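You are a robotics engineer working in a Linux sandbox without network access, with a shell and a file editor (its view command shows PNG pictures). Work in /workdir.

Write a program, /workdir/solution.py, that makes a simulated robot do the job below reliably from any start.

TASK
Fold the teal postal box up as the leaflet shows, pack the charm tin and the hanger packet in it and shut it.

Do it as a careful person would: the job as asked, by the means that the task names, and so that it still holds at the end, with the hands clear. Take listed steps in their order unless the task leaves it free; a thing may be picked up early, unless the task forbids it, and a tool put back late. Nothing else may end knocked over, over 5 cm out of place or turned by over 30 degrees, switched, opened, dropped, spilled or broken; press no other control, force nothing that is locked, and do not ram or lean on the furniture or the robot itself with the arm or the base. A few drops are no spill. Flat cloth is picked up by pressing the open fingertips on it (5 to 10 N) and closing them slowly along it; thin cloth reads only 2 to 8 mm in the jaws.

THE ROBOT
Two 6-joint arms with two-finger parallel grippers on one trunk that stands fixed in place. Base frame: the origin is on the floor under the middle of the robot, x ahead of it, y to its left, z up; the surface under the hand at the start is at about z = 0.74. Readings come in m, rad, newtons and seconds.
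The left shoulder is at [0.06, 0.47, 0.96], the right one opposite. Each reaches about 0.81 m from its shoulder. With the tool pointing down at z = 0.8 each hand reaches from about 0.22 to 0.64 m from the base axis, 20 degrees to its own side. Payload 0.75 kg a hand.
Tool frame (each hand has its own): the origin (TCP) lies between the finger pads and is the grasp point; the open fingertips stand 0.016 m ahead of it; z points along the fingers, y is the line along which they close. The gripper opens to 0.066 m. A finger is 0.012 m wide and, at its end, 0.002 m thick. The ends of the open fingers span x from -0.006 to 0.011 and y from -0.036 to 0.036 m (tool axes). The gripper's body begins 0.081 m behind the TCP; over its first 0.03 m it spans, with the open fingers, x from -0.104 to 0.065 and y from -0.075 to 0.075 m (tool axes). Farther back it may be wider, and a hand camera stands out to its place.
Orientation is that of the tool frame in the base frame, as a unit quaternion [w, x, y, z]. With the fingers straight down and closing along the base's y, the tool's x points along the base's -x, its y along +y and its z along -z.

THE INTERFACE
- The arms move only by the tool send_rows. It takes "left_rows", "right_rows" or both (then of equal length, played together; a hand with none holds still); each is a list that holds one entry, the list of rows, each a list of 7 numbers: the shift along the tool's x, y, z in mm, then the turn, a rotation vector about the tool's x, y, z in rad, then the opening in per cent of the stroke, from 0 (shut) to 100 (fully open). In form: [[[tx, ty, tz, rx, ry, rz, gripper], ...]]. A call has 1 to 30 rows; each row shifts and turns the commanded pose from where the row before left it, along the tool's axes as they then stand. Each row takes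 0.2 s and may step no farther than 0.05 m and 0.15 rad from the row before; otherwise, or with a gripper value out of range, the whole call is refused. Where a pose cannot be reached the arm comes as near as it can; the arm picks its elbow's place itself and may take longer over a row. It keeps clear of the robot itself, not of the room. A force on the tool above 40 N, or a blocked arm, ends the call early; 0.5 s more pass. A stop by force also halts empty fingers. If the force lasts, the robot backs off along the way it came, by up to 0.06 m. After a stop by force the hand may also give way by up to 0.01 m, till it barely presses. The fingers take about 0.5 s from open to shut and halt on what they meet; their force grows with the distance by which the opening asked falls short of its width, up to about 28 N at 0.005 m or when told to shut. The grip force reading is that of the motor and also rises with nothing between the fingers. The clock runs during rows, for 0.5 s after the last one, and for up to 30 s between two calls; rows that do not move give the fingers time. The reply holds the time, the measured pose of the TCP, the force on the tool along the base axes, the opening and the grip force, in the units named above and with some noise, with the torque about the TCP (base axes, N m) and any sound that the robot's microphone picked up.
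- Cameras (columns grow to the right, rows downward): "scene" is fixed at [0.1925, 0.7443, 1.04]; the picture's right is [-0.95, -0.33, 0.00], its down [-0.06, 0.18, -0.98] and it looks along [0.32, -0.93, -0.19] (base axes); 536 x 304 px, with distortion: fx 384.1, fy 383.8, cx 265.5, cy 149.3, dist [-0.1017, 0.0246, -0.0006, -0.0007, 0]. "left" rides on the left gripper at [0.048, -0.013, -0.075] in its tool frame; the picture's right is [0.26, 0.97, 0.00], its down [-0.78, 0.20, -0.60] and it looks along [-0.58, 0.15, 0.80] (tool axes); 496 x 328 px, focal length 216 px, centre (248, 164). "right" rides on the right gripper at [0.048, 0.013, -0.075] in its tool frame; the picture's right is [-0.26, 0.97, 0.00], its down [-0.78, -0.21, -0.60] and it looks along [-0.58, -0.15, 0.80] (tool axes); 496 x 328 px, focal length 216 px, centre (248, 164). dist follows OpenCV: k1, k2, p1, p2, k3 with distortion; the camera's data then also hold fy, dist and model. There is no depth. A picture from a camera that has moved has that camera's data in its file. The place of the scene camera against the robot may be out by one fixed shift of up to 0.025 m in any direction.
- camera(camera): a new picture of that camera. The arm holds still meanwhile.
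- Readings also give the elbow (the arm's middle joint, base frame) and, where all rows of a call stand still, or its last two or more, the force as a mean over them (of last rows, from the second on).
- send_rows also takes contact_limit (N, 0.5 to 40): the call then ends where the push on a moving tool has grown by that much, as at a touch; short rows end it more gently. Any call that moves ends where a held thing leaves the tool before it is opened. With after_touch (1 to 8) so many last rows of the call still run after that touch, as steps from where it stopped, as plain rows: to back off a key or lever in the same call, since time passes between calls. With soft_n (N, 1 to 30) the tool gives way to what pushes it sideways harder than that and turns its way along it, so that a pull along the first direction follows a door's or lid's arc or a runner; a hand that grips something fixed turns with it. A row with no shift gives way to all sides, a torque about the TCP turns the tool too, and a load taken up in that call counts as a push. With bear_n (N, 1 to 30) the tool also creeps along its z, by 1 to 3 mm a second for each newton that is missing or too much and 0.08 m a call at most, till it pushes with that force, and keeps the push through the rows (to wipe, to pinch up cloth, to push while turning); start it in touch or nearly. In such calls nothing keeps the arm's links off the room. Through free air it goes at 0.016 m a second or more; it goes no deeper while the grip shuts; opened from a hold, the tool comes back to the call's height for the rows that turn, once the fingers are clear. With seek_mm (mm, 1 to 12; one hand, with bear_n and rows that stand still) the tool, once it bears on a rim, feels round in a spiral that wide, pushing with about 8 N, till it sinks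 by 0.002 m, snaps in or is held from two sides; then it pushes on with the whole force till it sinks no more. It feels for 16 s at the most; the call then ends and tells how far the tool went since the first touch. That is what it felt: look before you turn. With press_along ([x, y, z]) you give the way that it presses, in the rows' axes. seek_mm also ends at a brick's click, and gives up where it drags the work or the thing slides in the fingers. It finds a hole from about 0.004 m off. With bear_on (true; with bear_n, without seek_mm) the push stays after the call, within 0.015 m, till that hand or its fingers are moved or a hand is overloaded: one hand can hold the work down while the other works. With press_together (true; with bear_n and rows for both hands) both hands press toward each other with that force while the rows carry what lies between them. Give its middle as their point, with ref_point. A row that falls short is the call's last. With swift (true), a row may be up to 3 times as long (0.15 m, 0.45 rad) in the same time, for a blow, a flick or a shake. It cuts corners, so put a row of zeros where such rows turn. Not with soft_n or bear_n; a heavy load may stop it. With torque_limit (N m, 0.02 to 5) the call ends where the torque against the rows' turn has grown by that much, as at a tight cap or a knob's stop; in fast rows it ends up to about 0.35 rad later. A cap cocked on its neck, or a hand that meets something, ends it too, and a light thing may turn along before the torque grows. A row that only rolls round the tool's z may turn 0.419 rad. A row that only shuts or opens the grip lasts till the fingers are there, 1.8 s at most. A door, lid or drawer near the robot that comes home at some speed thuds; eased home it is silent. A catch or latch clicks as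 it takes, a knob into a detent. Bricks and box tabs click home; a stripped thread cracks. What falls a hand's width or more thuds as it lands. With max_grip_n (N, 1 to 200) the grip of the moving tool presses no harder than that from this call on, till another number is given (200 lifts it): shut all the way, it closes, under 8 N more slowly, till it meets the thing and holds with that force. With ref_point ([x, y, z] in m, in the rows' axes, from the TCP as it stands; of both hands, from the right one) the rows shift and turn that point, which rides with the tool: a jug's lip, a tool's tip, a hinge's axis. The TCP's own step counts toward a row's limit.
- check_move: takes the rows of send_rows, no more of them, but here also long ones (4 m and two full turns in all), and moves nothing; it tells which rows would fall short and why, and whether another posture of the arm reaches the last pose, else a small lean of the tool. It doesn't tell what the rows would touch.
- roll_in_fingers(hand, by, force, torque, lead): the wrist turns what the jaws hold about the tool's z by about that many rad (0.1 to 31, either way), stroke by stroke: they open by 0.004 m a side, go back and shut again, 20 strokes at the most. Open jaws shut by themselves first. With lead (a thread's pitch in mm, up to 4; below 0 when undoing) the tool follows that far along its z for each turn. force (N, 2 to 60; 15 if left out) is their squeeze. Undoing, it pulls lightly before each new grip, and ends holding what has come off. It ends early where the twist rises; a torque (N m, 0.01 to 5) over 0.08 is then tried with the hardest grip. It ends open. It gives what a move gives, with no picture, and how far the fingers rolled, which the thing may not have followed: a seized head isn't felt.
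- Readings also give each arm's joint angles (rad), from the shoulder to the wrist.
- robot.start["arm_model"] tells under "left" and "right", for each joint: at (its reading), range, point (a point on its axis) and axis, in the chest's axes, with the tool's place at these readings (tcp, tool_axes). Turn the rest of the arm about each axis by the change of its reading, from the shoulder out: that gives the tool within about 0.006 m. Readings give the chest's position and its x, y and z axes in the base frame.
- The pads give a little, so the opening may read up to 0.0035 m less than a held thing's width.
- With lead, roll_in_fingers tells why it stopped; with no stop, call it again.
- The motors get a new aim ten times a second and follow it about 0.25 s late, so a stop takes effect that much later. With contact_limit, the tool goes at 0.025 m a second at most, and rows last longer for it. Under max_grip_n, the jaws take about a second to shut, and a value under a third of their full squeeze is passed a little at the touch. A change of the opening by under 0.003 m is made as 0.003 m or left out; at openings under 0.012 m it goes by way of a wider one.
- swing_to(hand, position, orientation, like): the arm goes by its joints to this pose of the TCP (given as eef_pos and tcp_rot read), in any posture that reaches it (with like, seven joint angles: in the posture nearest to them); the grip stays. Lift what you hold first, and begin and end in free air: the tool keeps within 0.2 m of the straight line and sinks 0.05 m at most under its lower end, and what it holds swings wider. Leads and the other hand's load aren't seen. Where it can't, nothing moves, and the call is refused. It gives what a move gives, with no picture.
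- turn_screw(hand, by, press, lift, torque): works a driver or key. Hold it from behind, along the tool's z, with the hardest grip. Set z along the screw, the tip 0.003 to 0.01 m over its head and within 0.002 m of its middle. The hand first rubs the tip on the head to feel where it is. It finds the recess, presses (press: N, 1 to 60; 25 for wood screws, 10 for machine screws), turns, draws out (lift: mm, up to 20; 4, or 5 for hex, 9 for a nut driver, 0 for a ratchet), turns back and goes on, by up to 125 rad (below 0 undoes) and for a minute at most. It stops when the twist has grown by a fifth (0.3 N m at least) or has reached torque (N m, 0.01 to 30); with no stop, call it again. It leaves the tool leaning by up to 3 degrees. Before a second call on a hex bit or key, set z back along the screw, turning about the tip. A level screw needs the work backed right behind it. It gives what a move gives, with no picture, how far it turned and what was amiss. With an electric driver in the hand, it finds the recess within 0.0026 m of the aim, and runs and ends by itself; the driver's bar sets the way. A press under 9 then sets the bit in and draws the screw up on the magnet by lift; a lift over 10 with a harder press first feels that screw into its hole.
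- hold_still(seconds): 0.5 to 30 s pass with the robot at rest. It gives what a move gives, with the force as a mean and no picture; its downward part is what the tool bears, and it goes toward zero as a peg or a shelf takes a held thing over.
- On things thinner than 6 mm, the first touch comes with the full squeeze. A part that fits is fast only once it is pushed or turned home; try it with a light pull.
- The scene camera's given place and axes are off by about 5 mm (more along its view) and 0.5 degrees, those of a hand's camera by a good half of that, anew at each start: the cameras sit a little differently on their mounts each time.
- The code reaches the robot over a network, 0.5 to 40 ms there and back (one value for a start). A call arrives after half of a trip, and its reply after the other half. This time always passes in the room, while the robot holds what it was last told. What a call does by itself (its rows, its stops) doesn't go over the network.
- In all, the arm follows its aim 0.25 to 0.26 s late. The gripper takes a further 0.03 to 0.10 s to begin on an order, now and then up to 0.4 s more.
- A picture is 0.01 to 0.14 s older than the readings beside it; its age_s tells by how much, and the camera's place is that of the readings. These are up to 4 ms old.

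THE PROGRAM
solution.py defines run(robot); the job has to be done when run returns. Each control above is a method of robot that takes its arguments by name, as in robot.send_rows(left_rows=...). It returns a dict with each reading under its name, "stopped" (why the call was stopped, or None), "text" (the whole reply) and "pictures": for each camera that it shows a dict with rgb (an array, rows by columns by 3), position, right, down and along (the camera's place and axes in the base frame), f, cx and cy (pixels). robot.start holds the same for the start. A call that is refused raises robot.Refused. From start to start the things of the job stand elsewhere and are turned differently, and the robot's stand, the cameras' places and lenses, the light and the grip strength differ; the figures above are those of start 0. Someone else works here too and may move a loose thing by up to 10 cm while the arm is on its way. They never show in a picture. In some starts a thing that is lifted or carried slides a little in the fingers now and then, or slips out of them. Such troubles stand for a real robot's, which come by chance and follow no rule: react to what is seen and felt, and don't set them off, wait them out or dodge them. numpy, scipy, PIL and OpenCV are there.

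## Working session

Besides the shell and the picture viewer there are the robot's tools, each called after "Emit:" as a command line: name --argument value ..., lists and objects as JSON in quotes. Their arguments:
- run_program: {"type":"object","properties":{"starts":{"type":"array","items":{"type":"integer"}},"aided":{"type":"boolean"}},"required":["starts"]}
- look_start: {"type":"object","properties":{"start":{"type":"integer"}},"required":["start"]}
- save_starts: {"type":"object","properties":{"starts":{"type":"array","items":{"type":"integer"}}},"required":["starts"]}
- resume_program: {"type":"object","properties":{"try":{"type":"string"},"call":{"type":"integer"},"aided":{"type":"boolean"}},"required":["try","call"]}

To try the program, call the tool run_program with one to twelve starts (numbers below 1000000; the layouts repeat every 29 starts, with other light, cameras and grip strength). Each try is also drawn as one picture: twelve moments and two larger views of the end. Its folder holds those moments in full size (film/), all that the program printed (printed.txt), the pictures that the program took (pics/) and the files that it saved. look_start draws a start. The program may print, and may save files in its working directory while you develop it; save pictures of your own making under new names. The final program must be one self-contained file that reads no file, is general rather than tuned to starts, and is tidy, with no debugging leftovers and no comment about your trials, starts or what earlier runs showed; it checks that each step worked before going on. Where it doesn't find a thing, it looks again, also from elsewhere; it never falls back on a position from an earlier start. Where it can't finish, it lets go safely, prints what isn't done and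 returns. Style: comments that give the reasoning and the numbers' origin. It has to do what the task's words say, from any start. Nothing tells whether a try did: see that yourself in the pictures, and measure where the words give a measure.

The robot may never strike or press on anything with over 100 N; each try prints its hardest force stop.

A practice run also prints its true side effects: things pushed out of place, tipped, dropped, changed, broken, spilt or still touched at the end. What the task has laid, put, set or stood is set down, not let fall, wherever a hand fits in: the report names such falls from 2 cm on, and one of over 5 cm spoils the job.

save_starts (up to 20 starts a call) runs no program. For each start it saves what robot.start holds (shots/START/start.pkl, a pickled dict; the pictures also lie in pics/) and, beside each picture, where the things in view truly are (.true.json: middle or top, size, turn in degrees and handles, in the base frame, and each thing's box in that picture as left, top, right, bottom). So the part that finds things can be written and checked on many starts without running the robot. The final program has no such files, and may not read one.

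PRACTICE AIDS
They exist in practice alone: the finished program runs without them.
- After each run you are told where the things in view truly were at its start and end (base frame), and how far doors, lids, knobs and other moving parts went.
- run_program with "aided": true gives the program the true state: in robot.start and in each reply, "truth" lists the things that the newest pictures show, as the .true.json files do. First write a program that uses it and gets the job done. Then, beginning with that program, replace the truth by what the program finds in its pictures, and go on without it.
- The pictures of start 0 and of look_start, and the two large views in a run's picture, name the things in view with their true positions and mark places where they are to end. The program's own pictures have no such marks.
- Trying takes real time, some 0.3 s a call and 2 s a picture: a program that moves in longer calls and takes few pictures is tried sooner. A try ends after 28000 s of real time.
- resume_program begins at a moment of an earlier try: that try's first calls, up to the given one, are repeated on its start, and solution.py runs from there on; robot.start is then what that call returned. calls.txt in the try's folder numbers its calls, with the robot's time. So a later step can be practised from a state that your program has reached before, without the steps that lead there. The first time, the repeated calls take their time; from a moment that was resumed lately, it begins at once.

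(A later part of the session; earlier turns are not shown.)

```bash
cd /workdir; cat src/a_base.py src/b_model.py
```

```text
from functools import lru_cache
from itertools import permutations, product

import numpy as np
import cv2
from scipy.spatial.transform import Rotation, Slerp
from scipy.optimize import least_squares
from scipy import ndimage
from scipy.spatial import cKDTree

X, Y, Z = np.eye(3)
HANDS = ("left", "right")
SHOULDER = {"left": np.array([0.06, 0.47, 0.96]), "right": np.array([0.06, -0.47, 0.96])}
UPPER, FORE, HAND = 0.3058, 0.300, 0.1997
DOWN = np.diag([-1.0, 1.0, -1.0])


def vec(*a):
    return np.array(a, float)


def unit(a):
    return np.asarray(a, float) / np.linalg.norm(a)


def wrap(angle):
    return (angle + np.pi) % (2 * np.pi) - np.pi


def rot(axis, deg):
    return Rotation.from_rotvec(unit(axis) * np.radians(deg)).as_matrix()


def expm(rv):
    return cv2.Rodrigues(np.asarray(rv, float))[0]


def logm(R):
    return Rotation.from_matrix(R).as_rotvec()


def from_quat(q):
    return Rotation.from_quat([q[1], q[2], q[3], q[0]]).as_matrix()


def to_quat(R):
    q = Rotation.from_matrix(R).as_quat()
    return [float(q[3]), float(q[0]), float(q[1]), float(q[2])]


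def frame(z, x=None, y=None):
    z = unit(z)
    if x is not None:
        y = unit(np.cross(z, x))
    else:
        y = unit(y - z * np.dot(y, z))
    return np.column_stack([np.cross(y, z), y, z])


def ry(a):
    c, s = np.cos(a), np.sin(a)
    return np.array([[c, 0, s], [0, 1, 0], [-s, 0, c]])


def rz(a):
    c, s = np.cos(a), np.sin(a)
    return np.array([[c, -s, 0], [s, c, 0], [0, 0, 1]])


def rx(a):
    c, s = np.cos(a), np.sin(a)
    return np.array([[1, 0, 0], [0, c, -s], [0, s, c]])


SIGN = {"left": -1.0, "right": 1.0}
KNEE = 0.196


def fk(hand, q, full=False):
    s = SIGN[hand]
    A = rz(s * q[0])
    elbow = SHOULDER[hand] + A @ ry(q[1] + KNEE) @ Z * UPPER
    B = A @ ry(q[1] + q[2])
    wrist = elbow + B @ Z * FORE
    C = B @ rz(s * q[3]) @ ry(q[4])
    R = C @ rz(s * q[5])
    p = wrist + R[:, 2] * HAND
    if full:
        axes = np.array([s * Z, A[:, 1], A[:, 1], s * B[:, 2], C[:, 1], s * C[:, 2]])
        pts = np.array([SHOULDER[hand], SHOULDER[hand], elbow, wrist, wrist, wrist])
        return p, R, axes, pts
    return p, R


def ik(hand, p, R, flip=False):
    s = SIGN[hand]
    w = p - R[:, 2] * HAND - SHOULDER[hand]
    d = np.linalg.norm(w)
    dd = min(d, UPPER + FORE - 1e-6)
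    phi = np.arctan2(w[1], w[0])
    pitch = np.arctan2(np.hypot(w[0], w[1]), w[2])
    a = np.arccos((UPPER**2 + dd**2 - FORE**2) / (2 * UPPER * dd))
    b = np.arccos((FORE**2 + dd**2 - UPPER**2) / (2 * FORE * dd))
    q1 = pitch - a - KNEE
    q2 = pitch + b - q1
    W = (rz(phi) @ ry(q1 + q2)).T @ R
    q4 = np.arccos(np.clip(W[2, 2], -1, 1)) * (-1 if flip else 1)
    k = np.sign(q4) or 1
    q3 = np.arctan2(k * W[1, 2], k * W[0, 2])
    q5 = np.arctan2(k * W[2, 1], -k * W[2, 0])
    return vec(s * phi, q1, q2, s * q3, q4, s * q5), d


# ---------------------------------------------------------------- the box as a chain of panels
TABLE = 0.740
CARD = 0.0028


def _mirror(half):
    return half + [(-u, v) for u, v in half[::-1]]


def _panels():
    out = {"base": (None, (0, 0), (0, 1), _mirror([(76.5, -54.2), (76.5, 54.2)])),
           "front": ("base", (0, -54.2), (0, -1), _mirror([(77.5, -93.2), (77.5, -54.2)])),
           "top": ("front", (0, -93.2), (0, -1), _mirror([(74, -99.9), (74, -93.2)])),
           "inner": ("top", (0, -99.9), (0, -1), _mirror([(71, -137), (74, -99.9)])),
           "back": ("base", (0, 54.2), (0, 1), _mirror([(76.5, 54.2), (76.5, 93.1)])),
           "lid": ("back", (0, 93.1), (0, 1), _mirror([(72, 93.1), (72, 191.1)])),
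           "flap": ("lid", (0, 191.1), (0, 1), _mirror([(66.7, 191.1), (55.5, 221.3)]))}
    for tag, s in (("R", 1), ("L", -1)):
        def own(pts):
            return [(s * u, v) for u, v in pts[::s]]
        out["side" + tag] = ("base", (s * 76.5, 0), (s, 0),
                             own([(76.5, -50.7), (115.5, -50.7), (115.5, 50.7), (76.5, 50.7)]))
        out["fear" + tag] = ("side" + tag, (s * 96.7, -50.7), (0, -1),
                             own([(79.3, -100), (104, -100), (113.8, -81), (113.8, -50.7), (79.3, -50.7)]))
        out["bear" + tag] = ("side" + tag, (s * 96.7, 50.7), (0, 1),
                             own([(79.3, 50.7), (113.8, 50.7), (113.8, 78), (104, 97), (79.3, 97)]))
        out["wing" + tag] = ("lid", (s * 72, 142), (s, 0),
                             own([(72, 97), (80, 101.5), (89.5, 109.5), (103.8, 133), (103.8, 171.3), (72, 185)]))
    return out


class Panel:
    def __init__(self, name, parent, hinge, outward, outline):
        self.name, self.parent = name, parent
        self.hinge = vec(*hinge, 0) / 1000
        self.outward = vec(*outward, 0)
        self.axis = np.cross(self.outward, Z)
        self.corners = np.array([(u, v, 0) for u, v in outline], float) / 1000
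        along = np.roll(self.corners, -1, 0) - self.corners
        self.lengths = np.linalg.norm(along, axis=1)
        self.along = along / self.lengths[:, None]
        self.normals = np.cross(self.along, Z)


PANELS = {name: Panel(name, *data) for name, data in _panels().items()}
HINGES = [name for name in PANELS if name != "base"]


def lineage(name):
    return [] if name == "base" else lineage(PANELS[name].parent) + [name]


class Box:
    """Pose of the floor panel's middle (x, y, z, two small tilts, yaw) and the creases' angles."""

    def __init__(self, x, y, yaw):
        self.x = np.zeros(6 + len(HINGES))
        self.x[:6] = x, y, TABLE + CARD / 2, 0, 0, yaw

    def copy(self, **angles):
        other = Box(0, 0, 0)
        other.x = self.x.copy()
        for name, deg in angles.items():
            other[name] = deg
        return other

    def __getitem__(self, name):
        return np.degrees(self.x[6 + HINGES.index(name)])

    def __setitem__(self, name, deg):
        self.x[6 + HINGES.index(name)] = np.radians(deg)

    @property
    def R(self):
        return expm(vec(self.x[3], self.x[4], 0)) @ rz(self.x[5])

    def at(self, u, v, w):
        """Base-frame point from millimetres along, across and above the table."""
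        return vec(self.x[0], self.x[1], TABLE) + rz(self.x[5]) @ vec(u, v, w) / 1000

    def dir(self, u, v, w):
        return rz(self.x[5]) @ unit(vec(u, v, w))

    def local(self, p):
        return (np.asarray(p) - vec(self.x[0], self.x[1], TABLE)) @ rz(self.x[5]) * 1000

    def frames(self):
        out = {"base": (self.R, self.x[:3])}
        for name, angle in zip(HINGES, self.x[6:]):
            panel = PANELS[name]
            R, t = out[panel.parent]
            turn = expm(panel.axis * angle)
            out[name] = (R @ turn, t + R @ (panel.hinge - turn @ panel.hinge))
        return out

    def on(self, name, u, v, w=0):
        """Where the point (u, v) of the flat blank now is, w mm off the panel's inner face side."""
        R, t = self.frames()[name]
        return t + R @ vec(u, v, w) / 1000

    def __str__(self):
        return "(%.4f %.4f %.1f) " % (self.x[0], self.x[1], np.degrees(self.x[5])) + " ".join(
            "%s=%.0f" % (n, self[n]) for n in HINGES if abs(self[n]) > 1.5)


def _edge_samples(step=0.005):
    rows = []
    for k, panel in enumerate(PANELS.values()):
        for a, d, n, length in zip(panel.corners, panel.along, panel.normals, panel.lengths):
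            count = int(length / step)
            for s in (np.arange(count) + 0.5) / max(count, 1):
                rows.append([k, *(a + d * length * s), *d, *n])
    rows = np.array(rows)
    return rows[:, 0].astype(int), rows[:, 1:4], rows[:, 4:7], rows[:, 7:10]


EDGE_PANEL, EDGE_POINT, EDGE_ALONG, EDGE_OUT = _edge_samples()
MOVES = np.array([[hinge in lineage(name) for hinge in HINGES] for name in PANELS])


def cast(frames, origin, rays, grow=0.0):
    """Nearest panel along each ray (-1: none) and its distance in ray lengths."""
    best = np.full(len(rays), np.inf)
    which = np.full(len(rays), -1)
    for k, (name, (R, t)) in enumerate(frames.items()):
        panel = PANELS[name]
        o, d = (origin - t) @ R, rays @ R
        normals = np.vstack([panel.normals, Z, -Z])
        limits = np.r_[(panel.normals * panel.corners).sum(1) + grow, CARD / 2, CARD / 2]
        rate = d @ normals.T
        rate[np.abs(rate) < 1e-9] = 1e-9
        s = (limits - normals @ o) / rate
        enter = np.where(rate < 0, s, -np.inf).max(1)
        leave = np.where(rate > 0, s, np.inf).min(1)
        hit = (enter < leave) & (enter > 0) & (enter < best)
        best[hit], which[hit] = enter[hit], k
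    return which, best


# ---------------------------------------------------------------- the fingers
def finger(width, side, back=False):
    """Corners of one finger's tapering end in the tool frame; with back, of the whole finger."""
    pts = [(x, y, 16.1) for x in (-1.4, 8.1) for y in (0.1, 2.8)]
    pts += [(x, y, -30) for x in (-17.9, 17.9) for y in (4.55, 21.3)]
    if back:
        pts += [(x, y, -52) for x in (-22, 31) for y in (4.5, 25)]
        pts += [(x, y, -74) for x in (-20, 20) for y in (4.5, 25)]
    pts = np.array(pts) / 1000
    pts[:, 1] = side * (pts[:, 1] + width / 2)
    return pts


def cuboid(x, y, z):
    return np.array([(a, b, c) for a in x for b in y for c in z]) / 1000


HAND_BODY = [cuboid((-24, 24), (-75, 75), (-112, -74)), cuboid((-104, -20), (-30, 30), (-150, -100)),
             cuboid((20, 65), (-28, 28), (-100, -68)), cuboid((-32, 32), (-35, 35), (-230, -110))]


def skin(corners, step=0.012):
    """Points all over a block whose eight corners are listed as cuboid lists them."""
    block = corners.reshape(2, 2, 2, 3)
    counts = [int(np.linalg.norm(np.diff(block, axis=k), axis=-1).max() / step) + 2 for k in range(3)]
    s = np.stack(np.meshgrid(*(np.linspace(0, 1, n) for n in counts)), -1).reshape(-1, 3)
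    s = s[((s == 0) | (s == 1)).any(1)]
    return np.einsum("ni,nj,nk,ijkc->nc", *(np.column_stack([1 - t, t]) for t in s.T), block)


BODY_SKIN = np.vstack([skin(part) for part in HAND_BODY])


@lru_cache(maxsize=None)
def _shut_finger_skin(side, step):
    return np.vstack([skin(finger(0, side, True)[k:k + 8], step if k == 0 else 0.008) for k in (0, 4, 8)])


def finger_skin(width, sides=(-1, 1), step=0.006):
    return np.vstack([_shut_finger_skin(s, step) + Y * s * width / 2 for s in sides])
```

```bash
cd /workdir; cat src/d_rig.py src/e_room.py
```

```text
# ---------------------------------------------------------------- moving the arms
STROKE = 0.066
STIFFNESS = vec(100, 320, 240, 25, 130, 25)
SAG = np.radians([0, 1.05, 0.8, 4, 3, 0])


def between(a, b, s):
    return a[0] + (b[0] - a[0]) * s, a[1] @ expm(logm(a[1].T @ b[1]) * s)


def weight(hand, q):
    """The moment of the upper arm, the forearm and the hand about each joint, in m times their share of mass."""
    _, R, axes, points = fk(hand, q, True)
    links = (1, 0.5, points[1:3].mean(0)), (2, 1.0, points[2:4].mean(0)), (5, 1.3, points[3] + R[:, 2] * 0.08)
    return sum(mass * (np.cross(Z, middle - points) * axes).sum(1) * (np.arange(6) <= last) for last, mass, middle in links)


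class Arm:
    def __init__(self, hand):
        self.hand = hand
        self.drag = np.zeros(3)
        self.bias = np.zeros(3)
        self.push = np.zeros(3)
        self.pushing = np.zeros(3)
        self.unsure = True

    def trail(self):
        """How far each joint comes to rest from its command."""
        load = weight(self.hand, self.q)
        lag = SAG * load
        lag[:3] += self.bias + self.drag * np.radians([0.12, 0.33 + 0.4 * abs(load[1]), 0.38])
        return lag


class Rig:
    def __init__(self, robot):
        self.robot, self.reading = robot, robot.start
        self.eyes = Eyes()
        self.arms = {h: Arm(h) for h in HANDS}
        for h, arm in self.arms.items():
            arm.width = self.width(h)
            self.resync(h)

    def read(self, hand):
        return np.array(self.reading[hand + "_eef_pos"]), from_quat(self.reading[hand + "_tcp_rot"])

    def joints(self, hand):
        return np.delete(self.reading[hand + "_joint angles"], 2)

    def width(self, hand):
        return self.reading[hand + "_grip_width"]

    def pose(self, hand):
        return self.eyes.true_pose(hand, *self.read(hand), self.joints(hand))

    def resync(self, hand):
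        arm = self.arms[hand]
        arm.q, arm.aim, arm.unsure = self.joints(hand), self.pose(hand), True
        arm.drag, arm.bias, arm.push, arm.pushing = np.zeros((4, 3))
        arm.command = fk(hand, arm.q - arm.trail())

    def restate(self, hand):
        """After a row fell short the robot's commanded pose isn't known; an absolute move makes it known again."""
        p, R = self.arms[hand].command
        try:
            self.reading = self.call("swing_to", hand=hand, position=p.tolist(), orientation=to_quat(R),
                                     like=list(self.reading[hand + "_joint angles"]))
            self.arms[hand].unsure = False
        except self.robot.Refused:
            pass

    def _command(self, hand, pose):
        """The pose to ask for so that the hand truly comes to rest at pose."""
        arm = self.arms[hand]
        q = min((wrap(ik(hand, *pose, flip)[0] - self.eyes.offsets(hand) - arm.q) for flip in (False, True)),
                key=lambda step: np.abs(step).sum()) + arm.q
        q[[3, 5]] = np.clip(q[[3, 5]], -3.03, 3.03)
        dq = q - arm.q
        arm.drag = np.clip(arm.drag - dq[:3] / 0.001, -1, 1)
        arm.bias = arm.bias * np.exp(-np.abs(dq[:5]).max() / 0.3)
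        arm.q, arm.aim = q, pose
        q = q - arm.trail()
        change = arm.push - arm.pushing
        arm.pushing = arm.pushing + change * min(1, 3 / (np.linalg.norm(change) + 1e-9))
        p, R, axes, points = fk(hand, q, True)
        q += np.cross(axes, p + R[:, 2] * 0.016 - points) @ arm.pushing / STIFFNESS
        return fk(hand, q)

    def play(self, paths, widths=None, pushes=None, **options):
        """Run the hands along lists of true poses, one row each. False if the robot stopped early."""
        count = len(next(iter(paths.values())))
        widths = {h: np.broadcast_to((widths or {}).get(h, self.arms[h].width), count) for h in paths}
        pushes = {h: np.broadcast_to((pushes or {}).get(h, self.arms[h].push), (count, 3)) for h in paths}
        extra = max(0, max(self.ramp(h) for h in paths) - count)
        pushes = {h: np.pad(f, ((0, extra), (0, 0)), "edge") for h, f in pushes.items()}
        paths = {h: path + path[-1:] * extra for h, path in paths.items()}
        widths = {h: np.pad(w, (0, extra), "edge") for h, w in widths.items()}
        count += extra
        for first in range(0, count, 30):
            rows = {}
            for h, path in paths.items():
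                arm, out = self.arms[h], []
                for pose, arm.width, arm.push in list(zip(path, widths[h], pushes[h]))[first:first + 30]:
                    (p0, R0), (p1, R1) = arm.command, self._command(h, pose)
                    need = max(np.linalg.norm(p1 - p0) / 0.049, np.linalg.norm(logm(R0.T @ R1)) / 0.149)
                    arm.command = p1, R1 = between((p0, R0), (p1, R1), 1 / max(1, need))
                    opening = np.clip(100 * arm.width / STROKE, 0, 100)
                    out.append([float(v) for v in (*(R0.T @ (p1 - p0) * 1000), *logm(R0.T @ R1), opening)])
                rows[h + "_rows"] = [out]
            self.reading = self.call("send_rows", **rows, **options)
            if self.reading["stopped"] or "out of reach" in self.reading["text"]:
                for h in paths:
                    self.resync(h)
                    if not self.reading["stopped"]:
                        self.restate(h)
                return False
        return True

    def ramp(self, hand):
        return int(np.ceil(np.linalg.norm(self.arms[hand].push - self.arms[hand].pushing) / 3 - 1e-6))

    def bear(self, pushes):
        """Change the forces that the hands put on what they touch, without moving them."""
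        for h, push in pushes.items():
            self.arms[h].push = push
        return self.play({h: [self.arms[h].aim] for h in pushes})

    def call(self, name, **args):
        return getattr(self.robot, name)(**args)

    def move(self, ways, step=0.025, turn=0.11, widths=None, rows=1, **options):
        """Go through each hand's list of poses in straight lines, at most step m and turn rad a row."""
        ways = {h: [self.arms[h].aim] + (w if isinstance(w, list) else [w]) for h, w in ways.items()}
        paths = {h: [] for h in ways}
        for i in range(len(next(iter(ways.values()))) - 1):
            count = max(rows, *(int(np.ceil(max(np.linalg.norm(w[i + 1][0] - w[i][0]) / step,
                                                np.linalg.norm(logm(w[i][1].T @ w[i + 1][1])) / turn)))
                                for w in ways.values()))
            for h, w in ways.items():
                paths[h] += [between(w[i], w[i + 1], (k + 1) / count) for k in range(count)]
        return self.play(paths, widths, **options)

    def route(self, hand, pose):
        """Poses along the straight line in joint space, which stays clear of the wrist's singular stretch."""
        start, end = self.arms[hand].q + self.eyes.offsets(hand), ik(hand, *pose)[0]
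        count = int(np.abs(end - start).max() / 0.25) + 2
        return [fk(hand, start + (end - start) * (k + 1) / count) for k in range(count)]

    def travel(self, poses, widths=None):
        for h in poses:
            if self.arms[h].unsure:
                self.restate(h)
        routes = {h: self.route(h, pose) for h, pose in poses.items()}
        count = max(len(r) for r in routes.values())
        return self.move({h: r + r[-1:] * (count - len(r)) for h, r in routes.items()}, 0.035, 0.12, widths)

    def error(self, hand):
        return tip_of(self.pose(hand)) - tip_of(self.arms[hand].aim)

    def force(self, hand):
        """The force that the fingertips put on what they touch, from how far the joints' springs are drawn."""
        p, R, axes, points = fk(hand, self.joints(hand), True)
        J = np.cross(axes, p + R[:, 2] * 0.016 - points)
        return self.arms[hand].pushing - np.linalg.solve((J.T / STIFFNESS) @ J, self.error(hand))

    def follow(self, hand, poses, widths, normals, force, most=18.0):
        """Push a panel round its crease. The crease's force is only roughly known and the arm is soft, so after
        each pose the push along the panel's normal is set to what the arm was found to bear. False on a jam."""
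        arm = self.arms[hand]
        for k, (pose, width, normal) in enumerate(zip(poses, widths, normals)):
            for _ in range(3):
                arm.push = normal * force
                if not self.move({hand: pose}, 0.006, widths={hand: width}):
                    return False
                force = np.clip(force + 0.7 * (self.force(hand) @ normal - force), 0, most)
                if self.error(hand) @ normal > -0.003:
                    break
            self.followed(hand, k)
            if self.error(hand) @ normal < -0.012:
                return False
        return True

    def followed(self, hand, k):
        pass

    def trim(self, hand):
        """In free air, what is left of the fingertips' error is made up by waist, shoulder and elbow."""
        arm = self.arms[hand]
        p, R, axes, points = fk(hand, self.joints(hand), True)
        off = np.linalg.solve(np.cross(axes[:3], tip_of((p, R)) - points[:3]).T, self.error(hand))
        arm.bias = np.clip(arm.bias + 0.7 * off, -0.012, 0.012)
        arm.drag = np.where(np.abs(off) > 0.001, np.sign(off), arm.drag)

    def settle(self, *hands, within=0.0013, tries=4):
        for _ in range(tries):
            off = [h for h in hands if np.linalg.norm(self.error(h)) > within]
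            if not off:
                return True
            for h in off:
                self.trim(h)
            self.play({h: [self.arms[h].aim] for h in off})
        return all(np.linalg.norm(self.error(h)) < 2 * within for h in hands)

    def grip(self, hand, width, **options):
        return self.play({hand: [self.arms[hand].aim] * 2}, {hand: width}, **options)

    def look(self, camera):
        return View(camera, self.call("camera", camera=camera)["pictures"][camera], self.reading)


def tip_pose(point, R, width=0.0, side=0):
    """The tool pose that puts a fingertip's inner edge (side -1 or 1; 0: the shut pair's end) at point."""
    return point - R @ vec(0.0034, side * width / 2, 0.0161), R


def tip_of(pose, width=0.0, side=0):
    return pose[0] + pose[1] @ vec(0.0034, side * width / 2, 0.0161)


def lowest(R, width):
    """How far the fingers' lowest corner lies under the tool's origin."""
    return -min((finger(width, s, True) @ R[2]).min() for s in (-1, 1))


def lowest_of_tip(R):
    return -(R @ vec(0.0034, 0, 0.0161))[2]


# ---------------------------------------------------------------- room to move
LIMITS = np.array([[-3.05, -1.82, 0.035, -3.05, 0.2, -3.05], [3.05, 1.22, 3.1, 3.05, 2.2, 3.05]])
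STAND = 0.165, 0.835


def hand_points(pose, width):
    return pose[0] + np.vstack([BODY_SKIN, finger_skin(width)]) @ pose[1].T


def gap_to_box(points, box, skip=()):
    gaps = [1.0]
    for name, (R, t) in box.frames().items():
        if name in skip:
            continue
        panel, q = PANELS[name], (points - t) @ R
        aside = (q @ panel.normals.T - (panel.normals * panel.corners).sum(1)).max(1)
        gaps.append(np.hypot(np.maximum(aside, 0), q[:, 2]).min() - CARD / 2)
    return min(gaps)


def gap_to_stand(points):
    return np.maximum(points[:, 0] - STAND[0], points[:, 2] - STAND[1]).min()


def joint_margin(hand, pose):
    """Least distance of a joint from its end in rad; a nearly stretched arm counts as one at its end."""
    q, reach = ik(hand, *pose)
    return min((q - LIMITS[0]).min(), (LIMITS[1] - q).min(), (UPPER + FORE - reach) * 10)


def gap_between(points, others):
    return cKDTree(others).query(points)[0].min()


def touching(box, name, point, R, width, sides):
    """The tool pose in which these fingers touch the panel's outer face, their tip over point (u, v)."""
    panel, (A, t) = PANELS[name], box.frames()[name]
    p = tip_pose(box.on(name, *point), R, width, sides[0] if len(sides) == 1 else 0)[0]
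    q = (p + finger_skin(width, sides, 0.0015) @ R.T - t) @ A
    over = (q @ panel.normals.T <= (panel.normals * panel.corners).sum(1)).all(1)
    return p - A[:, 2] * (q[over, 2].max() + CARD / 2), R
```

```bash
cd /workdir; cat src/f_job.py
```

```text
# ---------------------------------------------------------------- the job
PLACES = {(s * u, v): name + tag * len(name) ** 0 * (name in ("fear", "bear", "wing")) for s, tag in ((1, "R"), (-1, "L"))
          for name, u, v in (("fear", 96, -72), ("bear", 96, 72), ("wing", 87, 150), ("inner", 40, -118),
                             ("flap", 40, 206), ("base", 0, -10), ("back", 0, 80), ("lid", 0, 165))}
DRAG = {h: frame(vec(0.1, SIGN[h] * 0.5, -1), x=vec(-1, -SIGN[h], 0)) for h in HANDS}


class Arc:
    """Poses of the open gripper whose outer finger follows a panel round its crease."""

    def __init__(self, box, name, edge, side, width, lean_along, camera):
        R, t = box.frames()[PANELS[name].parent]
        self.centre, self.out = t + R @ PANELS[name].hinge, R @ PANELS[name].outward
        self.along = np.cross(self.out, Z) * np.sign(np.cross(self.out, Z) @ side)
        self.edge, self.width, self.floor = edge, width, 0.0
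        self.upright = rot(np.cross(Z, self.along), lean_along) @ frame(-Z, x=self.along * camera)

    def radial(self, angle):
        return self.out * np.cos(np.radians(angle)) + Z * np.sin(np.radians(angle))

    def pose(self, angle, radius, lean, along=0.0):
        """The pad's end at this place round the crease, its lowest corner level with the panel's underside."""
        R = rot(np.cross(Z, self.out), lean) @ self.upright
        end = finger(self.width, np.sign(R[:, 1] @ self.out))[:4] @ R.T
        lead = end.mean(0)
        lead = lead + self.out * ((end - lead) @ self.out).min() + Z * (end - lead)[:, 2].min()
        point = self.centre + self.along * along + self.radial(angle) * radius + Z * (self.floor - CARD / 2)
        return point - lead, R


class Job:
    def __init__(self, rig):
        self.rig = rig
        self.box = None

    def orient(self, yaw):
        """Fix which arm works at the lid and which at the front; everything after this is mirror-symmetric."""
        self.flip = 1 if np.cos(yaw) > 0 else -1
        self.lid_hand, self.front_hand = HANDS[::self.flip]
        self.far, self.near = "RL"[::self.flip]

    def at(self, a, v, w):
        return self.box.at(self.flip * a, v, w)

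    def dir(self, a, v, w=0):
        return self.box.dir(self.flip * a, v, w)

    def local(self, p):
        return self.box.local(p) * [self.flip, 1, 1]

    def stance(self, lean_a, lean_v, camera):
        """Fingers down, the wrist leaning by these degrees along a and v, the camera facing this way (a, v)."""
        return frame(-self.dir(np.tan(np.radians(lean_a)), np.tan(np.radians(lean_v)), 1), x=self.dir(*camera))

    def press(self, hand, point, R, width, force):
        """Come down on point, feel its true height and bear on it."""
        rig, arm = self.rig, self.rig.arms[hand]
        drop = lowest(R, width) - lowest_of_tip(R)
        rig.move({hand: tip_pose(point + Z * (drop + 0.005), R)}, 0.012, widths={hand: width})
        rig.settle(hand, tries=1)
        rig.move({hand: tip_pose(point + Z * (drop - 0.003), R)}, 0.003)
        rig.bear({hand: -Z * min(force, 9)})
        arm.push = -Z * force
        rig.move({hand: (arm.aim[0] + Z * min(rig.error(hand)[2], 0.004), R)}, rows=2)

    def release(self, hand, rise=0.03):
        arm = self.rig.arms[hand]
        arm.push = np.zeros(3)
        self.rig.move({hand: (arm.aim[0] + Z * 0.004, arm.aim[1])}, rows=2)
        self.rig.move({hand: (arm.aim[0] + Z * rise, arm.aim[1])})

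    def observe(self, cameras, shift=0.004, yaw=1.5, **creases):
        views = [self.rig.look(c) for c in cameras]
        self.box = self.rig.eyes.fit(views, self.box, spread(shift, yaw, **creases), reaches=(16, 10, 6, 4, 2, 2))
        return self.box

    def room(self, hand, pose, width=0.0):
        """How much room the arm has in this pose, in m; a joint's margin of 0.1 rad counts as 0.01 m."""
        q = ik(hand, *pose)[0] - self.rig.eyes.offsets(hand)
        asked = fk(hand, q)
        return min(joint_margin(hand, asked) / 10, gap_to_stand(hand_points(asked, width)) - 0.017,
                   gap_to_stand(hand_points(pose, width)))

    def find_flat(self, radius=0.05, turn=30):
        views = [self.rig.look(c) for c in HANDS + ("scene",)]
        for view in views:
            self.rig.eyes.mask(view)
        self.box.x[:6] = search_blank(views, self.box, radius, range(-turn, turn + 1, 3))[1].x[:6]
        self.box = self.rig.eyes.fit(views, self.box, spread(0.01, 3), reaches=(16, 10, 6, 4, 2, 2))

    def plan_slide(self, goal):
        """The two places to bear on that take the blank farthest toward goal, and the poses on the way."""
        change = goal.x - self.box.x
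        change[2:5], change[6:] = 0, 0
        change[5] = (change[5] + np.pi) % (2 * np.pi) - np.pi
        count = int(max(np.linalg.norm(change[:2]) / 0.03, abs(change[5]) / 0.17)) + 1
        stages = [self.box.copy() for _ in range(count + 1)]
        for k, stage in enumerate(stages):
            stage.x += change * k / count
        reach = {}
        flat = self.flat_panels()
        places = [place for place, name in PLACES.items() if name in flat]
        for h, place in product(HANDS, places):
            poses = [(tip_pose(stage.at(*place, 2.8), DRAG[h]), stage) for stage in stages]
            good = [pose[0][0] > 0.28 and self.clearance(h, [(pose, stage, 0.0)], flat) > 0.003 for pose, stage in poses]
            reach[h, place] = (good + [False]).index(False)
        best = None
        for pair in permutations(places, 2):
            apart = np.array([stage.at(*pair[0], 0) - stage.at(*pair[1], 0) for stage in stages])
            n = min(reach["left", pair[0]], reach["right", pair[1]], (list(apart[:, 1] > 0.07) + [False]).index(False))
            length = np.linalg.norm(apart[0])
            if n > 1 and length > 0.08 and (best is None or n + length > best[0]):
                best = n + length, dict(zip(HANDS, pair)), stages[:n]
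        return best[1:]

    def slide(self, goal):
        """Drag the blank toward the pose goal with a finger of each hand bearing on it."""
        rig = self.rig
        places, stages = self.plan_slide(goal)
        self.withdraw(*HANDS)
        self.approach({h: tip_pose(self.box.at(*places[h], 2.8), DRAG[h]) for h in HANDS}, dict.fromkeys(HANDS, 0.0))
        for h in HANDS:
            self.press(h, self.box.at(*places[h], 2.8), DRAG[h], 0.0, 9)
        tips = {h: self.box.local(tip_of(rig.pose(h))) for h in HANDS}
        for self.box in stages[1:]:
            ways = {h: tip_pose(self.box.at(*tips[h]), DRAG[h]) for h in HANDS}
            for h in HANDS:
                rig.arms[h].push = -Z * 9 + unit(ways[h][0] - rig.arms[h].aim[0]) * 5
            rig.move(ways, 0.006)
        for h in HANDS:
            rig.arms[h].aim = rig.pose(h)[0], DRAG[h]
            self.release(h, 0.09)
        self.find_flat()

    def other(self, hand):
        return HANDS[hand == "left"]

    def clearance(self, hand, stages, touches=(), others=None):
        """The least room over the stages (pose, box, opening): to joint ends, stand, table, box and the other hand's points."""
        least = np.inf
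        for (a, _, _), (b, _, _) in zip(stages, stages[1:]):
            poses = [between(a, b, s) for s in np.linspace(0, 1, 6)]
            jump = np.abs(np.diff([ik(hand, *pose)[0] for pose in poses], axis=0)).max()
            least = min(least, (1 - jump) / 10, *(joint_margin(hand, pose) / 10 for pose in poses))
        for pose, box, width in stages:
            if least < -0.01:
                break
            body, fingers = (pose[0] + part @ pose[1].T for part in (BODY_SKIN, finger_skin(width)))
            least = min(least, self.room(hand, pose, width), body[:, 2].min() - TABLE - 0.005)
            if least > -0.01:
                least = min(least, gap_to_box(body, box) - 0.005, gap_to_box(fingers, box, touches) + 0.002)
            if least > -0.01 and others is not None:
                least = min(least, others.query(np.vstack([body, fingers]))[0].min() - 0.015)
        return least

    def choose(self, options, judge, enough=0.01):
        """The first option that leaves enough room, else the one that leaves most."""
        best = -np.inf, None
        for option in options:
            score = judge(option)
            if score > best[0]:
                best = score, option
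            if score >= enough:
                break
        self.chosen(*best)
        return best[1]

    def chosen(self, score, option):
        pass

    def withdraw(self, *hands):
        """Straight up out of the box, then toward the arm's own side."""
        rig, ways = self.rig, {}
        for h in hands:
            rig.arms[h].push = np.zeros(3)
            p, R = rig.arms[h].aim
            up = p + Z * max(0, TABLE + 0.08 - p[2])
            ways[h] = [(p + (up - p) * 0.1, R), (up, R), (self.aside(h, up), R)]
        rig.move(ways)

    def aside(self, hand, p):
        return vec(np.clip(p[0], 0.33, 0.42), -SIGN[hand] * max(0.16, -SIGN[hand] * p[1]), max(p[2], TABLE + 0.12))

    def approach(self, poses, widths):
        """From the arm's own side to just over these poses."""
        rig = self.rig
        rig.travel({h: (self.aside(h, p), R) for h, (p, R) in poses.items()}, widths)
        rig.move({h: (vec(p[0], p[1], max(p[2] + 0.02, TABLE + 0.08)), R) for h, (p, R) in poses.items()})

    def plan_hold(self, hand, places, stages, touches=None):
        """Where and how this hand bears on a flat panel, clear of the box in all its states and of the other hand."""
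        own = 1 if hand == self.lid_hand else -1
        boxes = [box for _, box, _ in stages]
        others = cKDTree(np.vstack([hand_points(pose, width) for pose, _, width in stages]))

        def pose_of(option):
            place, lean_v, lean_a, camera = option
            R = self.stance(lean_a, own * lean_v, (np.sin(np.radians(camera)), own * np.cos(np.radians(camera))))
            return tip_pose(self.at(*place, 2.8), R)

        def judge(option):
            return self.clearance(hand, [(pose_of(option), box, 0.0) for box in boxes], touches or self.flat_panels(), others)

        return pose_of(self.choose(product(places, (35, 25, 45, 15), (0, 15, -15), (-90, 90, 0, -45, 45, 180)), judge))

    def flat_panels(self):
        frames = self.box.frames()
        return [n for n, (R, t) in frames.items() if (t + PANELS[n].corners @ R.T)[:, 2].max() < TABLE + 0.008]

    def crease(self, name, along=0.0):
        R, t = self.box.frames()[PANELS[name].parent]
        panel = PANELS[name]
        return t + R @ (panel.hinge + panel.axis * along), R @ panel.outward, R @ panel.axis

    def bring(self, x, lid_y, within=0.012):
        """Slide the blank till it lies along y with its floor's middle at x, and lid_y toward the lid's hand."""
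        goal = Box(x, self.flip * lid_y, np.pi * (self.flip < 0))
        for _ in range(5):
            turn = (goal.x[5] - self.box.x[5] + np.pi) % (2 * np.pi) - np.pi
            if np.linalg.norm((goal.x - self.box.x)[:2] * [1, 0.5]) < within and abs(turn) < 0.08:
                return
            self.slide(goal)

    def own(self, hand):
        return self.dir(0, 1 if hand == self.lid_hand else -1)

    def hold(self, hand, pose, force):
        self.press(hand, tip_of(pose), pose[1], 0.0, force)

    def prise(self, hand, arc, lean, preload, along, top):
        """Lift a panel by its cut edge with the pad of one finger; False if the finger slips off."""
        rig, arm, holder = self.rig, self.rig.arms[hand], self.other(hand)
        arc.floor = 0.004
        rig.move({hand: arc.pose(0, arc.edge + 0.008, lean, along)}, 0.012)
        rig.settle(hand, tries=1)
        arc.floor, arm.push = 0.0, -Z * 9
        rig.move({hand: arc.pose(0, arc.edge + 0.008, lean, along)}, 0.002)
        arc.floor = rig.error(hand)[2]
        arm.push = -Z * 8 - arc.out * 12
        rig.move({hand: arc.pose(0, arc.edge, lean, along)}, 0.002)
        rig.bear({hand: -Z * 6 - arc.out * preload, holder: -Z * 24 + arc.out * preload / 2})
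        along += rig.error(hand) @ arc.along
        self.note("loaded", [hand])
        angles = np.linspace(0, top, int(np.radians(top) * arc.edge / 0.003) + 2)[1:]
        rig.play({hand: [arc.pose(a, arc.edge, lean + a / 5, along) for a in angles]},
                 pushes={hand: [arc.radial(a + 90) * 3 - arc.radial(a) * preload for a in angles]})
        self.note("lifted", [hand])
        return rig.error(hand) @ arc.out > -0.015

    def let_down(self, hand, arc, angle, lean, along):
        """Take the finger off the lifted edge and back to over the table beyond it."""
        rig = self.rig
        rig.bear({hand: np.zeros(3), self.other(hand): -Z * 18})
        rig.move({hand: [arc.pose(angle, arc.edge + 0.012, lean, along),
                         arc.pose(angle / 2, arc.edge + 0.014, lean, along)]}, 0.012)

    def open_crease(self, hand, arc, along=0.0, top=33, preloads=(17, 15, 20, 13)):
        for preload in preloads:
            held = self.prise(hand, arc, 5, preload, along, top)
            self.let_down(hand, arc, top, 5, along)
            if held:
                return True
        return False

    def fold_side(self, tag, hand, top=160):
        rig, name, holder = self.rig, "side" + tag, self.other(hand)
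        a, v = (1 if tag == self.far else -1), (1 if hand == self.lid_hand else -1)
        marks = (0, 0.047, 5, -0.01), (0, 0.047, 15, 0.015), (90, 0.032, 20, 0.015), (top, 0.032, 20, 0.015)

        def arc_of(option):
            return Arc(self.box, name, 0.039, self.own(hand), 0.06, *option)

        def stages(option):
            return [(arc_of(option).pose(*mark), self.box.copy(**{name: mark[0]}), 0.06) for mark in marks]

        option = self.choose(product((30, 20, 38), (-1, 1)),
                             lambda o: self.clearance(hand, stages(o), self.flat_panels() + [name]), 0.005)
        arc = arc_of(option)
        hold = self.plan_hold(holder, [(10 * a, -30 * v), (0, -42 * v)], stages(option))
        self.approach({hand: arc.pose(*marks[0]), holder: hold}, {hand: arc.width, holder: 0.0})
        self.hold(holder, hold, 20)
        if self.box[name] > 4.5 or self.open_crease(hand, arc, -0.01):
            arc.edge = 0.037
            self.prise(hand, arc, 15, 10, 0.015, 36)
            angles = np.linspace(45, top, 16)
            rig.play({hand: [arc.pose(t, 0.032, 20, 0.015) for t in angles]},
                     pushes={hand: [arc.radial(t + 90) * 4 for t in angles]})
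            for _ in range(3):
                short = -rig.error(hand) @ arc.radial(top + 80)
                self.note("short", [hand])
                if short < 0.002:
                    break
                rig.bear({hand: arc.radial(top + 80) * (np.linalg.norm(rig.arms[hand].push) + 3)})
            rig.call("hold_still", seconds=10)
            self.note("over", [hand])
            rig.bear({hand: np.zeros(3), holder: -Z * 10})
            rig.move({hand: [arc.pose(135, 0.038, 20, 0.015), arc.pose(105, 0.055, 20, 0.015)]}, 0.008)
            self.box[name] = 77
        self.withdraw(*HANDS)

    def fold_ear(self, end, tag, top=152):
        rig, name, side = self.rig, end + tag, "side" + tag
        hand = self.front_hand if end == "fear" else self.lid_hand
        holder, a, v = self.other(hand), (1 if tag == self.far else -1), (1 if end == "bear" else -1)
        first = self.box[name]

        def stage(camera, angle, wall=None):
            wall = np.interp(angle, (first, 30), (self.box[side], 88)) if wall is None else wall
            box = self.box.copy(**{name: angle, side: wall})
            R = frame(-Z, x=camera * box.copy(**{name: max(angle, 0)}).frames()[name][0] @ PANELS[name].outward)
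            return tip_pose(box.on(name, self.flip * a * 96, v * 88), R), box, 0.0

        camera = self.choose((1, -1), lambda c: self.clearance(
            hand, [stage(c, t) for t in np.linspace(first, top, 6)], [name, side]), 0.02)
        start = stage(camera, first)
        path = [stage(camera, t) for t in np.linspace(max(first, 0), top, 21)]
        hold = self.plan_hold(holder, [(0, -72 * v), (0, -40 * v)], [start] + path[::4])
        self.approach({hand: start[0], holder: hold}, {hand: 0.04, holder: 0.0})
        self.hold(holder, hold, 16)
        rig.move({hand: start[0]}, 0.012)
        rig.settle(hand, tries=2)
        if first < 0:
            rig.play({hand: [stage(camera, t)[0] for t in np.linspace(first, 0, 8)]}, {hand: np.linspace(0.03, 0.012, 8)})
        rig.grip(hand, 0.0, max_grip_n=12)
        self.note("pinch %.1f" % (rig.width(hand) * 1e3), [hand])
        n = len(path) // 3
        for part in (path[:n], path[n:2 * n], path[2 * n:]):
            rig.play({hand: [pose for pose, _, _ in part]}, pushes={hand: [box.frames()[name][0][:, 2] * 3 for _, box, _ in part]})
            self.note("ear", [hand])
        rig.call("hold_still", seconds=6)
        rig.arms[hand].push = np.zeros(3)
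        rig.play({hand: [stage(camera, t, 90)[0] for t in np.linspace(top, 90, 10)]})
        self.note("back", [hand])
        rig.grip(hand, 0.016)
        self.box[name] = self.box[side] = 90
        self.withdraw(*HANDS)

    def raise_front(self):
        rig, hand, holder = self.rig, self.front_hand, self.lid_hand

        def arc_of(option):
            return Arc(self.box, "front", 0.0828, X, 0.04, *option)

        def stages(option):
            return [(arc_of(option).pose(t, r, lean), self.box.copy(front=min(t, 90)), 0.04)
                    for t, r, lean in ((0, 0.09, 5), (0, 0.09, 25), (60, 0.07, 25), (100, 0.07, 25))]

        option = self.choose(product((0, 12, -12), (-1, 1)),
                             lambda o: self.clearance(hand, stages(o), ["base", "front", "top", "inner"]), 0.005)
        arc = arc_of(option)
        hold = self.plan_hold(holder, [(0, 30), (0, 40)], stages(option))
        self.approach({hand: arc.pose(0, 0.09, 5), holder: hold}, {hand: arc.width, holder: 0.0})
        self.hold(holder, hold, 20)
        if self.open_crease(hand, arc, top=30, preloads=(12, 10, 15, 12)):
            arc.edge = 0.078
            self.prise(hand, arc, 25, 5, 0.0, 30)
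            for angles in (np.linspace(35, 65, 8), np.linspace(70, 100, 8)):
                rig.play({hand: [arc.pose(t, 0.07, 28) for t in angles]}, pushes={hand: [arc.radial(t + 90) * 3 for t in angles]})
                self.note("front", [hand])
            rig.call("hold_still", seconds=6)
            rig.arms[hand].push = np.zeros(3)
            rig.move({hand: [arc.pose(75, 0.075, 28), arc.pose(50, 0.09, 28), arc.pose(50, 0.125, 28)]}, 0.012)
            self.note("free", [hand])

    def straddle(self, roll, front=90):
        """Pose and opening that put the inner finger on the inner wall and the outer one behind the front wall."""
        top = min(roll - min(roll / 5, 10), 92)
        box = self.box.copy(front=front, top=top, inner=roll - top)
        R = self.stance(0, -np.interp(roll, (60, 110), (25, 0)), (-1, 0))
        inner = int(np.sign(R[:, 1] @ self.dir(0, 1)))
        tip = tip_of(touching(box, "inner", (0, -127), R, 0.0, (inner,)))
        wall = self.at(0, -55.6 - np.interp(roll, (75, 120), (5, 0)), 0)
        width = np.clip((tip - wall) @ self.dir(0, 1) / abs(R[:, 1] @ self.dir(0, 1)), 0.0 if roll > 90 else 0.04, STROKE)
        return tip_pose(tip, R, width, inner), width, box

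    def drag(self, x, lid_y):
        """Take the finished tray by its double front wall and slide it to this place."""
        rig, hand = self.rig, self.front_hand
        goal = self.box.copy()
        goal.x[[0, 1, 5]] = x, self.flip * lid_y, np.pi * (self.flip < 0)

        def stage(box, camera):
            return tip_pose(box.at(0, -51, 22), frame(-Z, x=X * camera @ rz(wrap(box.x[5] - goal.x[5])).T)), box, 0.03

        camera = self.choose((-1, 1), lambda c: self.clearance(hand, [stage(self.box, c), stage(goal, c)], ("front", "top", "inner")))
        self.approach({hand: stage(self.box, camera)[0]}, {hand: 0.03})
        rig.move({hand: stage(self.box, camera)[0]}, 0.012)
        rig.grip(hand, 0.0, max_grip_n=15)
        rig.move({hand: stage(goal, camera)[0]}, 0.01, 0.05)
        rig.grip(hand, 0.03)
        self.box = goal
        self.withdraw(hand)

    def rocked(self):
        """The box with its lid pressed flat on the table: the tray, light as it is, rocks up by the creases' set."""
        box = self.box.copy()
        box.x[3:5] = -box.dir(1, 0, 0)[:2] * np.radians(box["lid"] + box["back"])
        box.x[:3] += self.box.copy(lid=0, back=0).on("lid", 0, 93.1) - box.on("lid", 0, 93.1)
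        return box

    def fold_leaf(self, name, top=172):
        """Fold a wing or the flap over onto the lid, which the other hand presses flat on the table."""
        rig, hand, holder = self.rig, self.lid_hand, self.front_hand
        u = np.sign(PANELS[name].outward[0])
        flat = self.rocked()

        def stage(option, angle):
            outward, camera = option
            if name == "flap":
                point = self.flip * 28, np.interp(angle, (20, 60), (214, 216))
                lean, width = np.interp(angle, (30, 120), (55, 35)), np.interp(angle, (30, 80, 135, top), (0.06, 0.03, 0.03, 0.01))
            else:
                point = u * np.interp(angle, (30, 80, 130, 160), (99, 95, 95, 97)), 158
                lean, width = np.interp(angle, (40, 110), (57, 42)), np.interp(angle, (40, 120), (STROKE, 0.0))
            swing = rot(Z, -u * np.interp(angle, (50, 120), (outward, 0)))
            R = swing @ self.stance(0, lean, (camera, 0))
            box = flat.copy(**{name: angle})
            return touching(box, name, point, R, width, self.lower_finger(R)), box, width

        first = 24
        option = self.choose(product((20, 12, 5, 0), (-1, 1)), lambda o: self.clearance(
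            hand, [stage(o, t) for t in np.linspace(first, top, 6)], ["lid", name]), 0.003)
        path = [stage(option, t) for t in np.linspace(first, top, 21)]
        places = [(-28, 150), (-28, 142)] if name == "flap" else [(self.flip * u * 5, 120), (self.flip * u * -8, 120)]
        hold = self.plan_hold(holder, places, path[::4], ("lid",))
        (under, R), _, width = path[0]
        under[2] = TABLE + lowest(R, width) + 0.001
        behind = under - unit(R[:, 2] * [1, 1, 0]) * 0.02
        self.approach({hand: (behind, R), holder: hold}, {hand: width, holder: 0.0})
        rig.move({hand: (behind + Z * 0.004, R)}, 0.012)
        rig.settle(hand, tries=2)
        rig.move({hand: (under, R)}, 0.004)
        self.note("under", [hand])
        rig.move({holder: (hold[0] + Z * 0.016, hold[1])})
        self.hold(holder, hold, 27)
        self.note("held")
        poses, boxes, widths = zip(*path)
        rig.follow(hand, poses, widths, [box.frames()[name][0][:, 2] for box in boxes], 8 if name == "flap" else 6)
        self.note("leaf")
        rig.call("hold_still", seconds=8)
        rig.arms[hand].push = np.zeros(3)
        poses, _, widths = zip(*(stage(option, t) for t in np.linspace(top, 80, 8)))
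        rig.play({hand: list(poses)}, {hand: widths})
        self.box[name] = 0.58 * top
        self.release(holder, 0.02)
        self.withdraw(*HANDS)

    def lower_finger(self, R):
        return (int(np.sign(R[:, 1] @ self.dir(0, 1))),)

    def raise_back(self, top=50):
        rig, hand, holder = self.rig, self.lid_hand, self.front_hand

        def stage(camera, angle):
            box = self.box.copy(back=angle, lid=np.interp(angle, (0, 6, 12, 25), (self.box["lid"], 21, 30, 38)))
            R = self.stance(0, np.interp(angle, (12, 45), (55, 38)), (camera, 0))
            width = np.interp(angle, (0, 45), (STROKE, 0.055))
            return touching(box, "lid", (0, np.interp(angle, (0, 20), (176, 168))), R, width, self.lower_finger(R)), box, width

        angles = np.r_[0, 3, 6, 9, np.linspace(12, top, 8)]
        camera = self.choose((-1, 1), lambda c: self.clearance(hand, [stage(c, t) for t in angles[::2]], ("lid", "flap")))
        path = [stage(camera, t) for t in angles]
        hold = self.plan_hold(holder, [(0, 5), (0, -5)], path[::3] + path[-1:])
        (under, R), _, width = path[0]
        under[2] = TABLE + lowest(R, width) + 0.001
        behind = under + self.dir(0, 1) * 0.025
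        self.approach({hand: (behind, R), holder: hold}, {hand: width, holder: 0.0})
        self.hold(holder, hold, 18)
        rig.move({hand: (behind + Z * 0.004, R)}, 0.012)
        rig.settle(hand, tries=2)
        rig.move({hand: (under, R)}, 0.004)
        poses, boxes, widths = zip(*path)
        rig.follow(hand, poses, widths, [box.frames()["lid"][0][:, 2] for box in boxes], 2)
        rig.call("hold_still", seconds=6)
        rig.arms[hand].push = np.zeros(3)
        p, R = poses[-1]
        rig.move({hand: (p + self.dir(0, 1) * 0.11, R)}, 0.012)
        self.withdraw(*HANDS)

    def shut(self):
        rig, hand, holder = self.rig, self.lid_hand, self.front_hand
        first = self.box["back"] + self.box["lid"]

        def stage(camera, total):
            back = np.interp(total, (first, 95, 150), (self.box["back"], 55, 90))
            box = self.box.copy(back=back, lid=total - back)
            R = self.stance(0, np.interp(total, (70, 110, 170), (58, 42, 22)), (camera, 0))
            return touching(box, "lid", (0, np.interp(total, (135, 170), (150, 165))), R, 0.0, (-1, 1)), box, 0.0

        totals = np.linspace(first, 180, 22)
        camera = self.choose((-1, 1), lambda c: self.clearance(hand, [stage(c, t) for t in totals[::3]], ("lid", "flap")))
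        path = [stage(camera, t) for t in totals]
        others = cKDTree(np.vstack([hand_points(pose, 0.0) for pose, _, _ in path[::3]]))

        def nest(option):
            return tip_pose(self.at(0, -51.5, 36.5), self.stance(0, -option[0], (option[1], 0)))

        hold = nest(self.choose(product((42, 35, 50), (-1, 1)), lambda o: self.clearance(
            holder, [(nest(o), box, 0.009) for _, box, _ in path[::3]], ("front", "top", "inner"), others)))
        ahead = hold[1][:, 2]
        start, R = path[0][0]
        behind = start + self.dir(0, 1) * 0.07
        self.approach({hand: (behind, R), holder: (hold[0] - ahead * 0.02, hold[1])}, {hand: 0.0, holder: 0.009})
        rig.move({hand: (behind, R), holder: (hold[0] - ahead * 0.012, hold[1])}, 0.012)
        rig.settle(holder)
        rig.move({holder: (hold[0] - Z * 0.002, hold[1])}, 0.003)
        rig.bear({holder: -Z * 20})
        rig.bear({holder: -Z * 22 + self.dir(0, 1) * 8})
        self.note("nest")
        rig.move({hand: (start, R)}, 0.012)
        poses, boxes, widths = zip(*path)
        rig.follow(hand, poses, widths, [box.frames()["lid"][0][:, 2] for box in boxes], 2)
        self.note("down")

    def note(self, tag, hands):
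        pass
```

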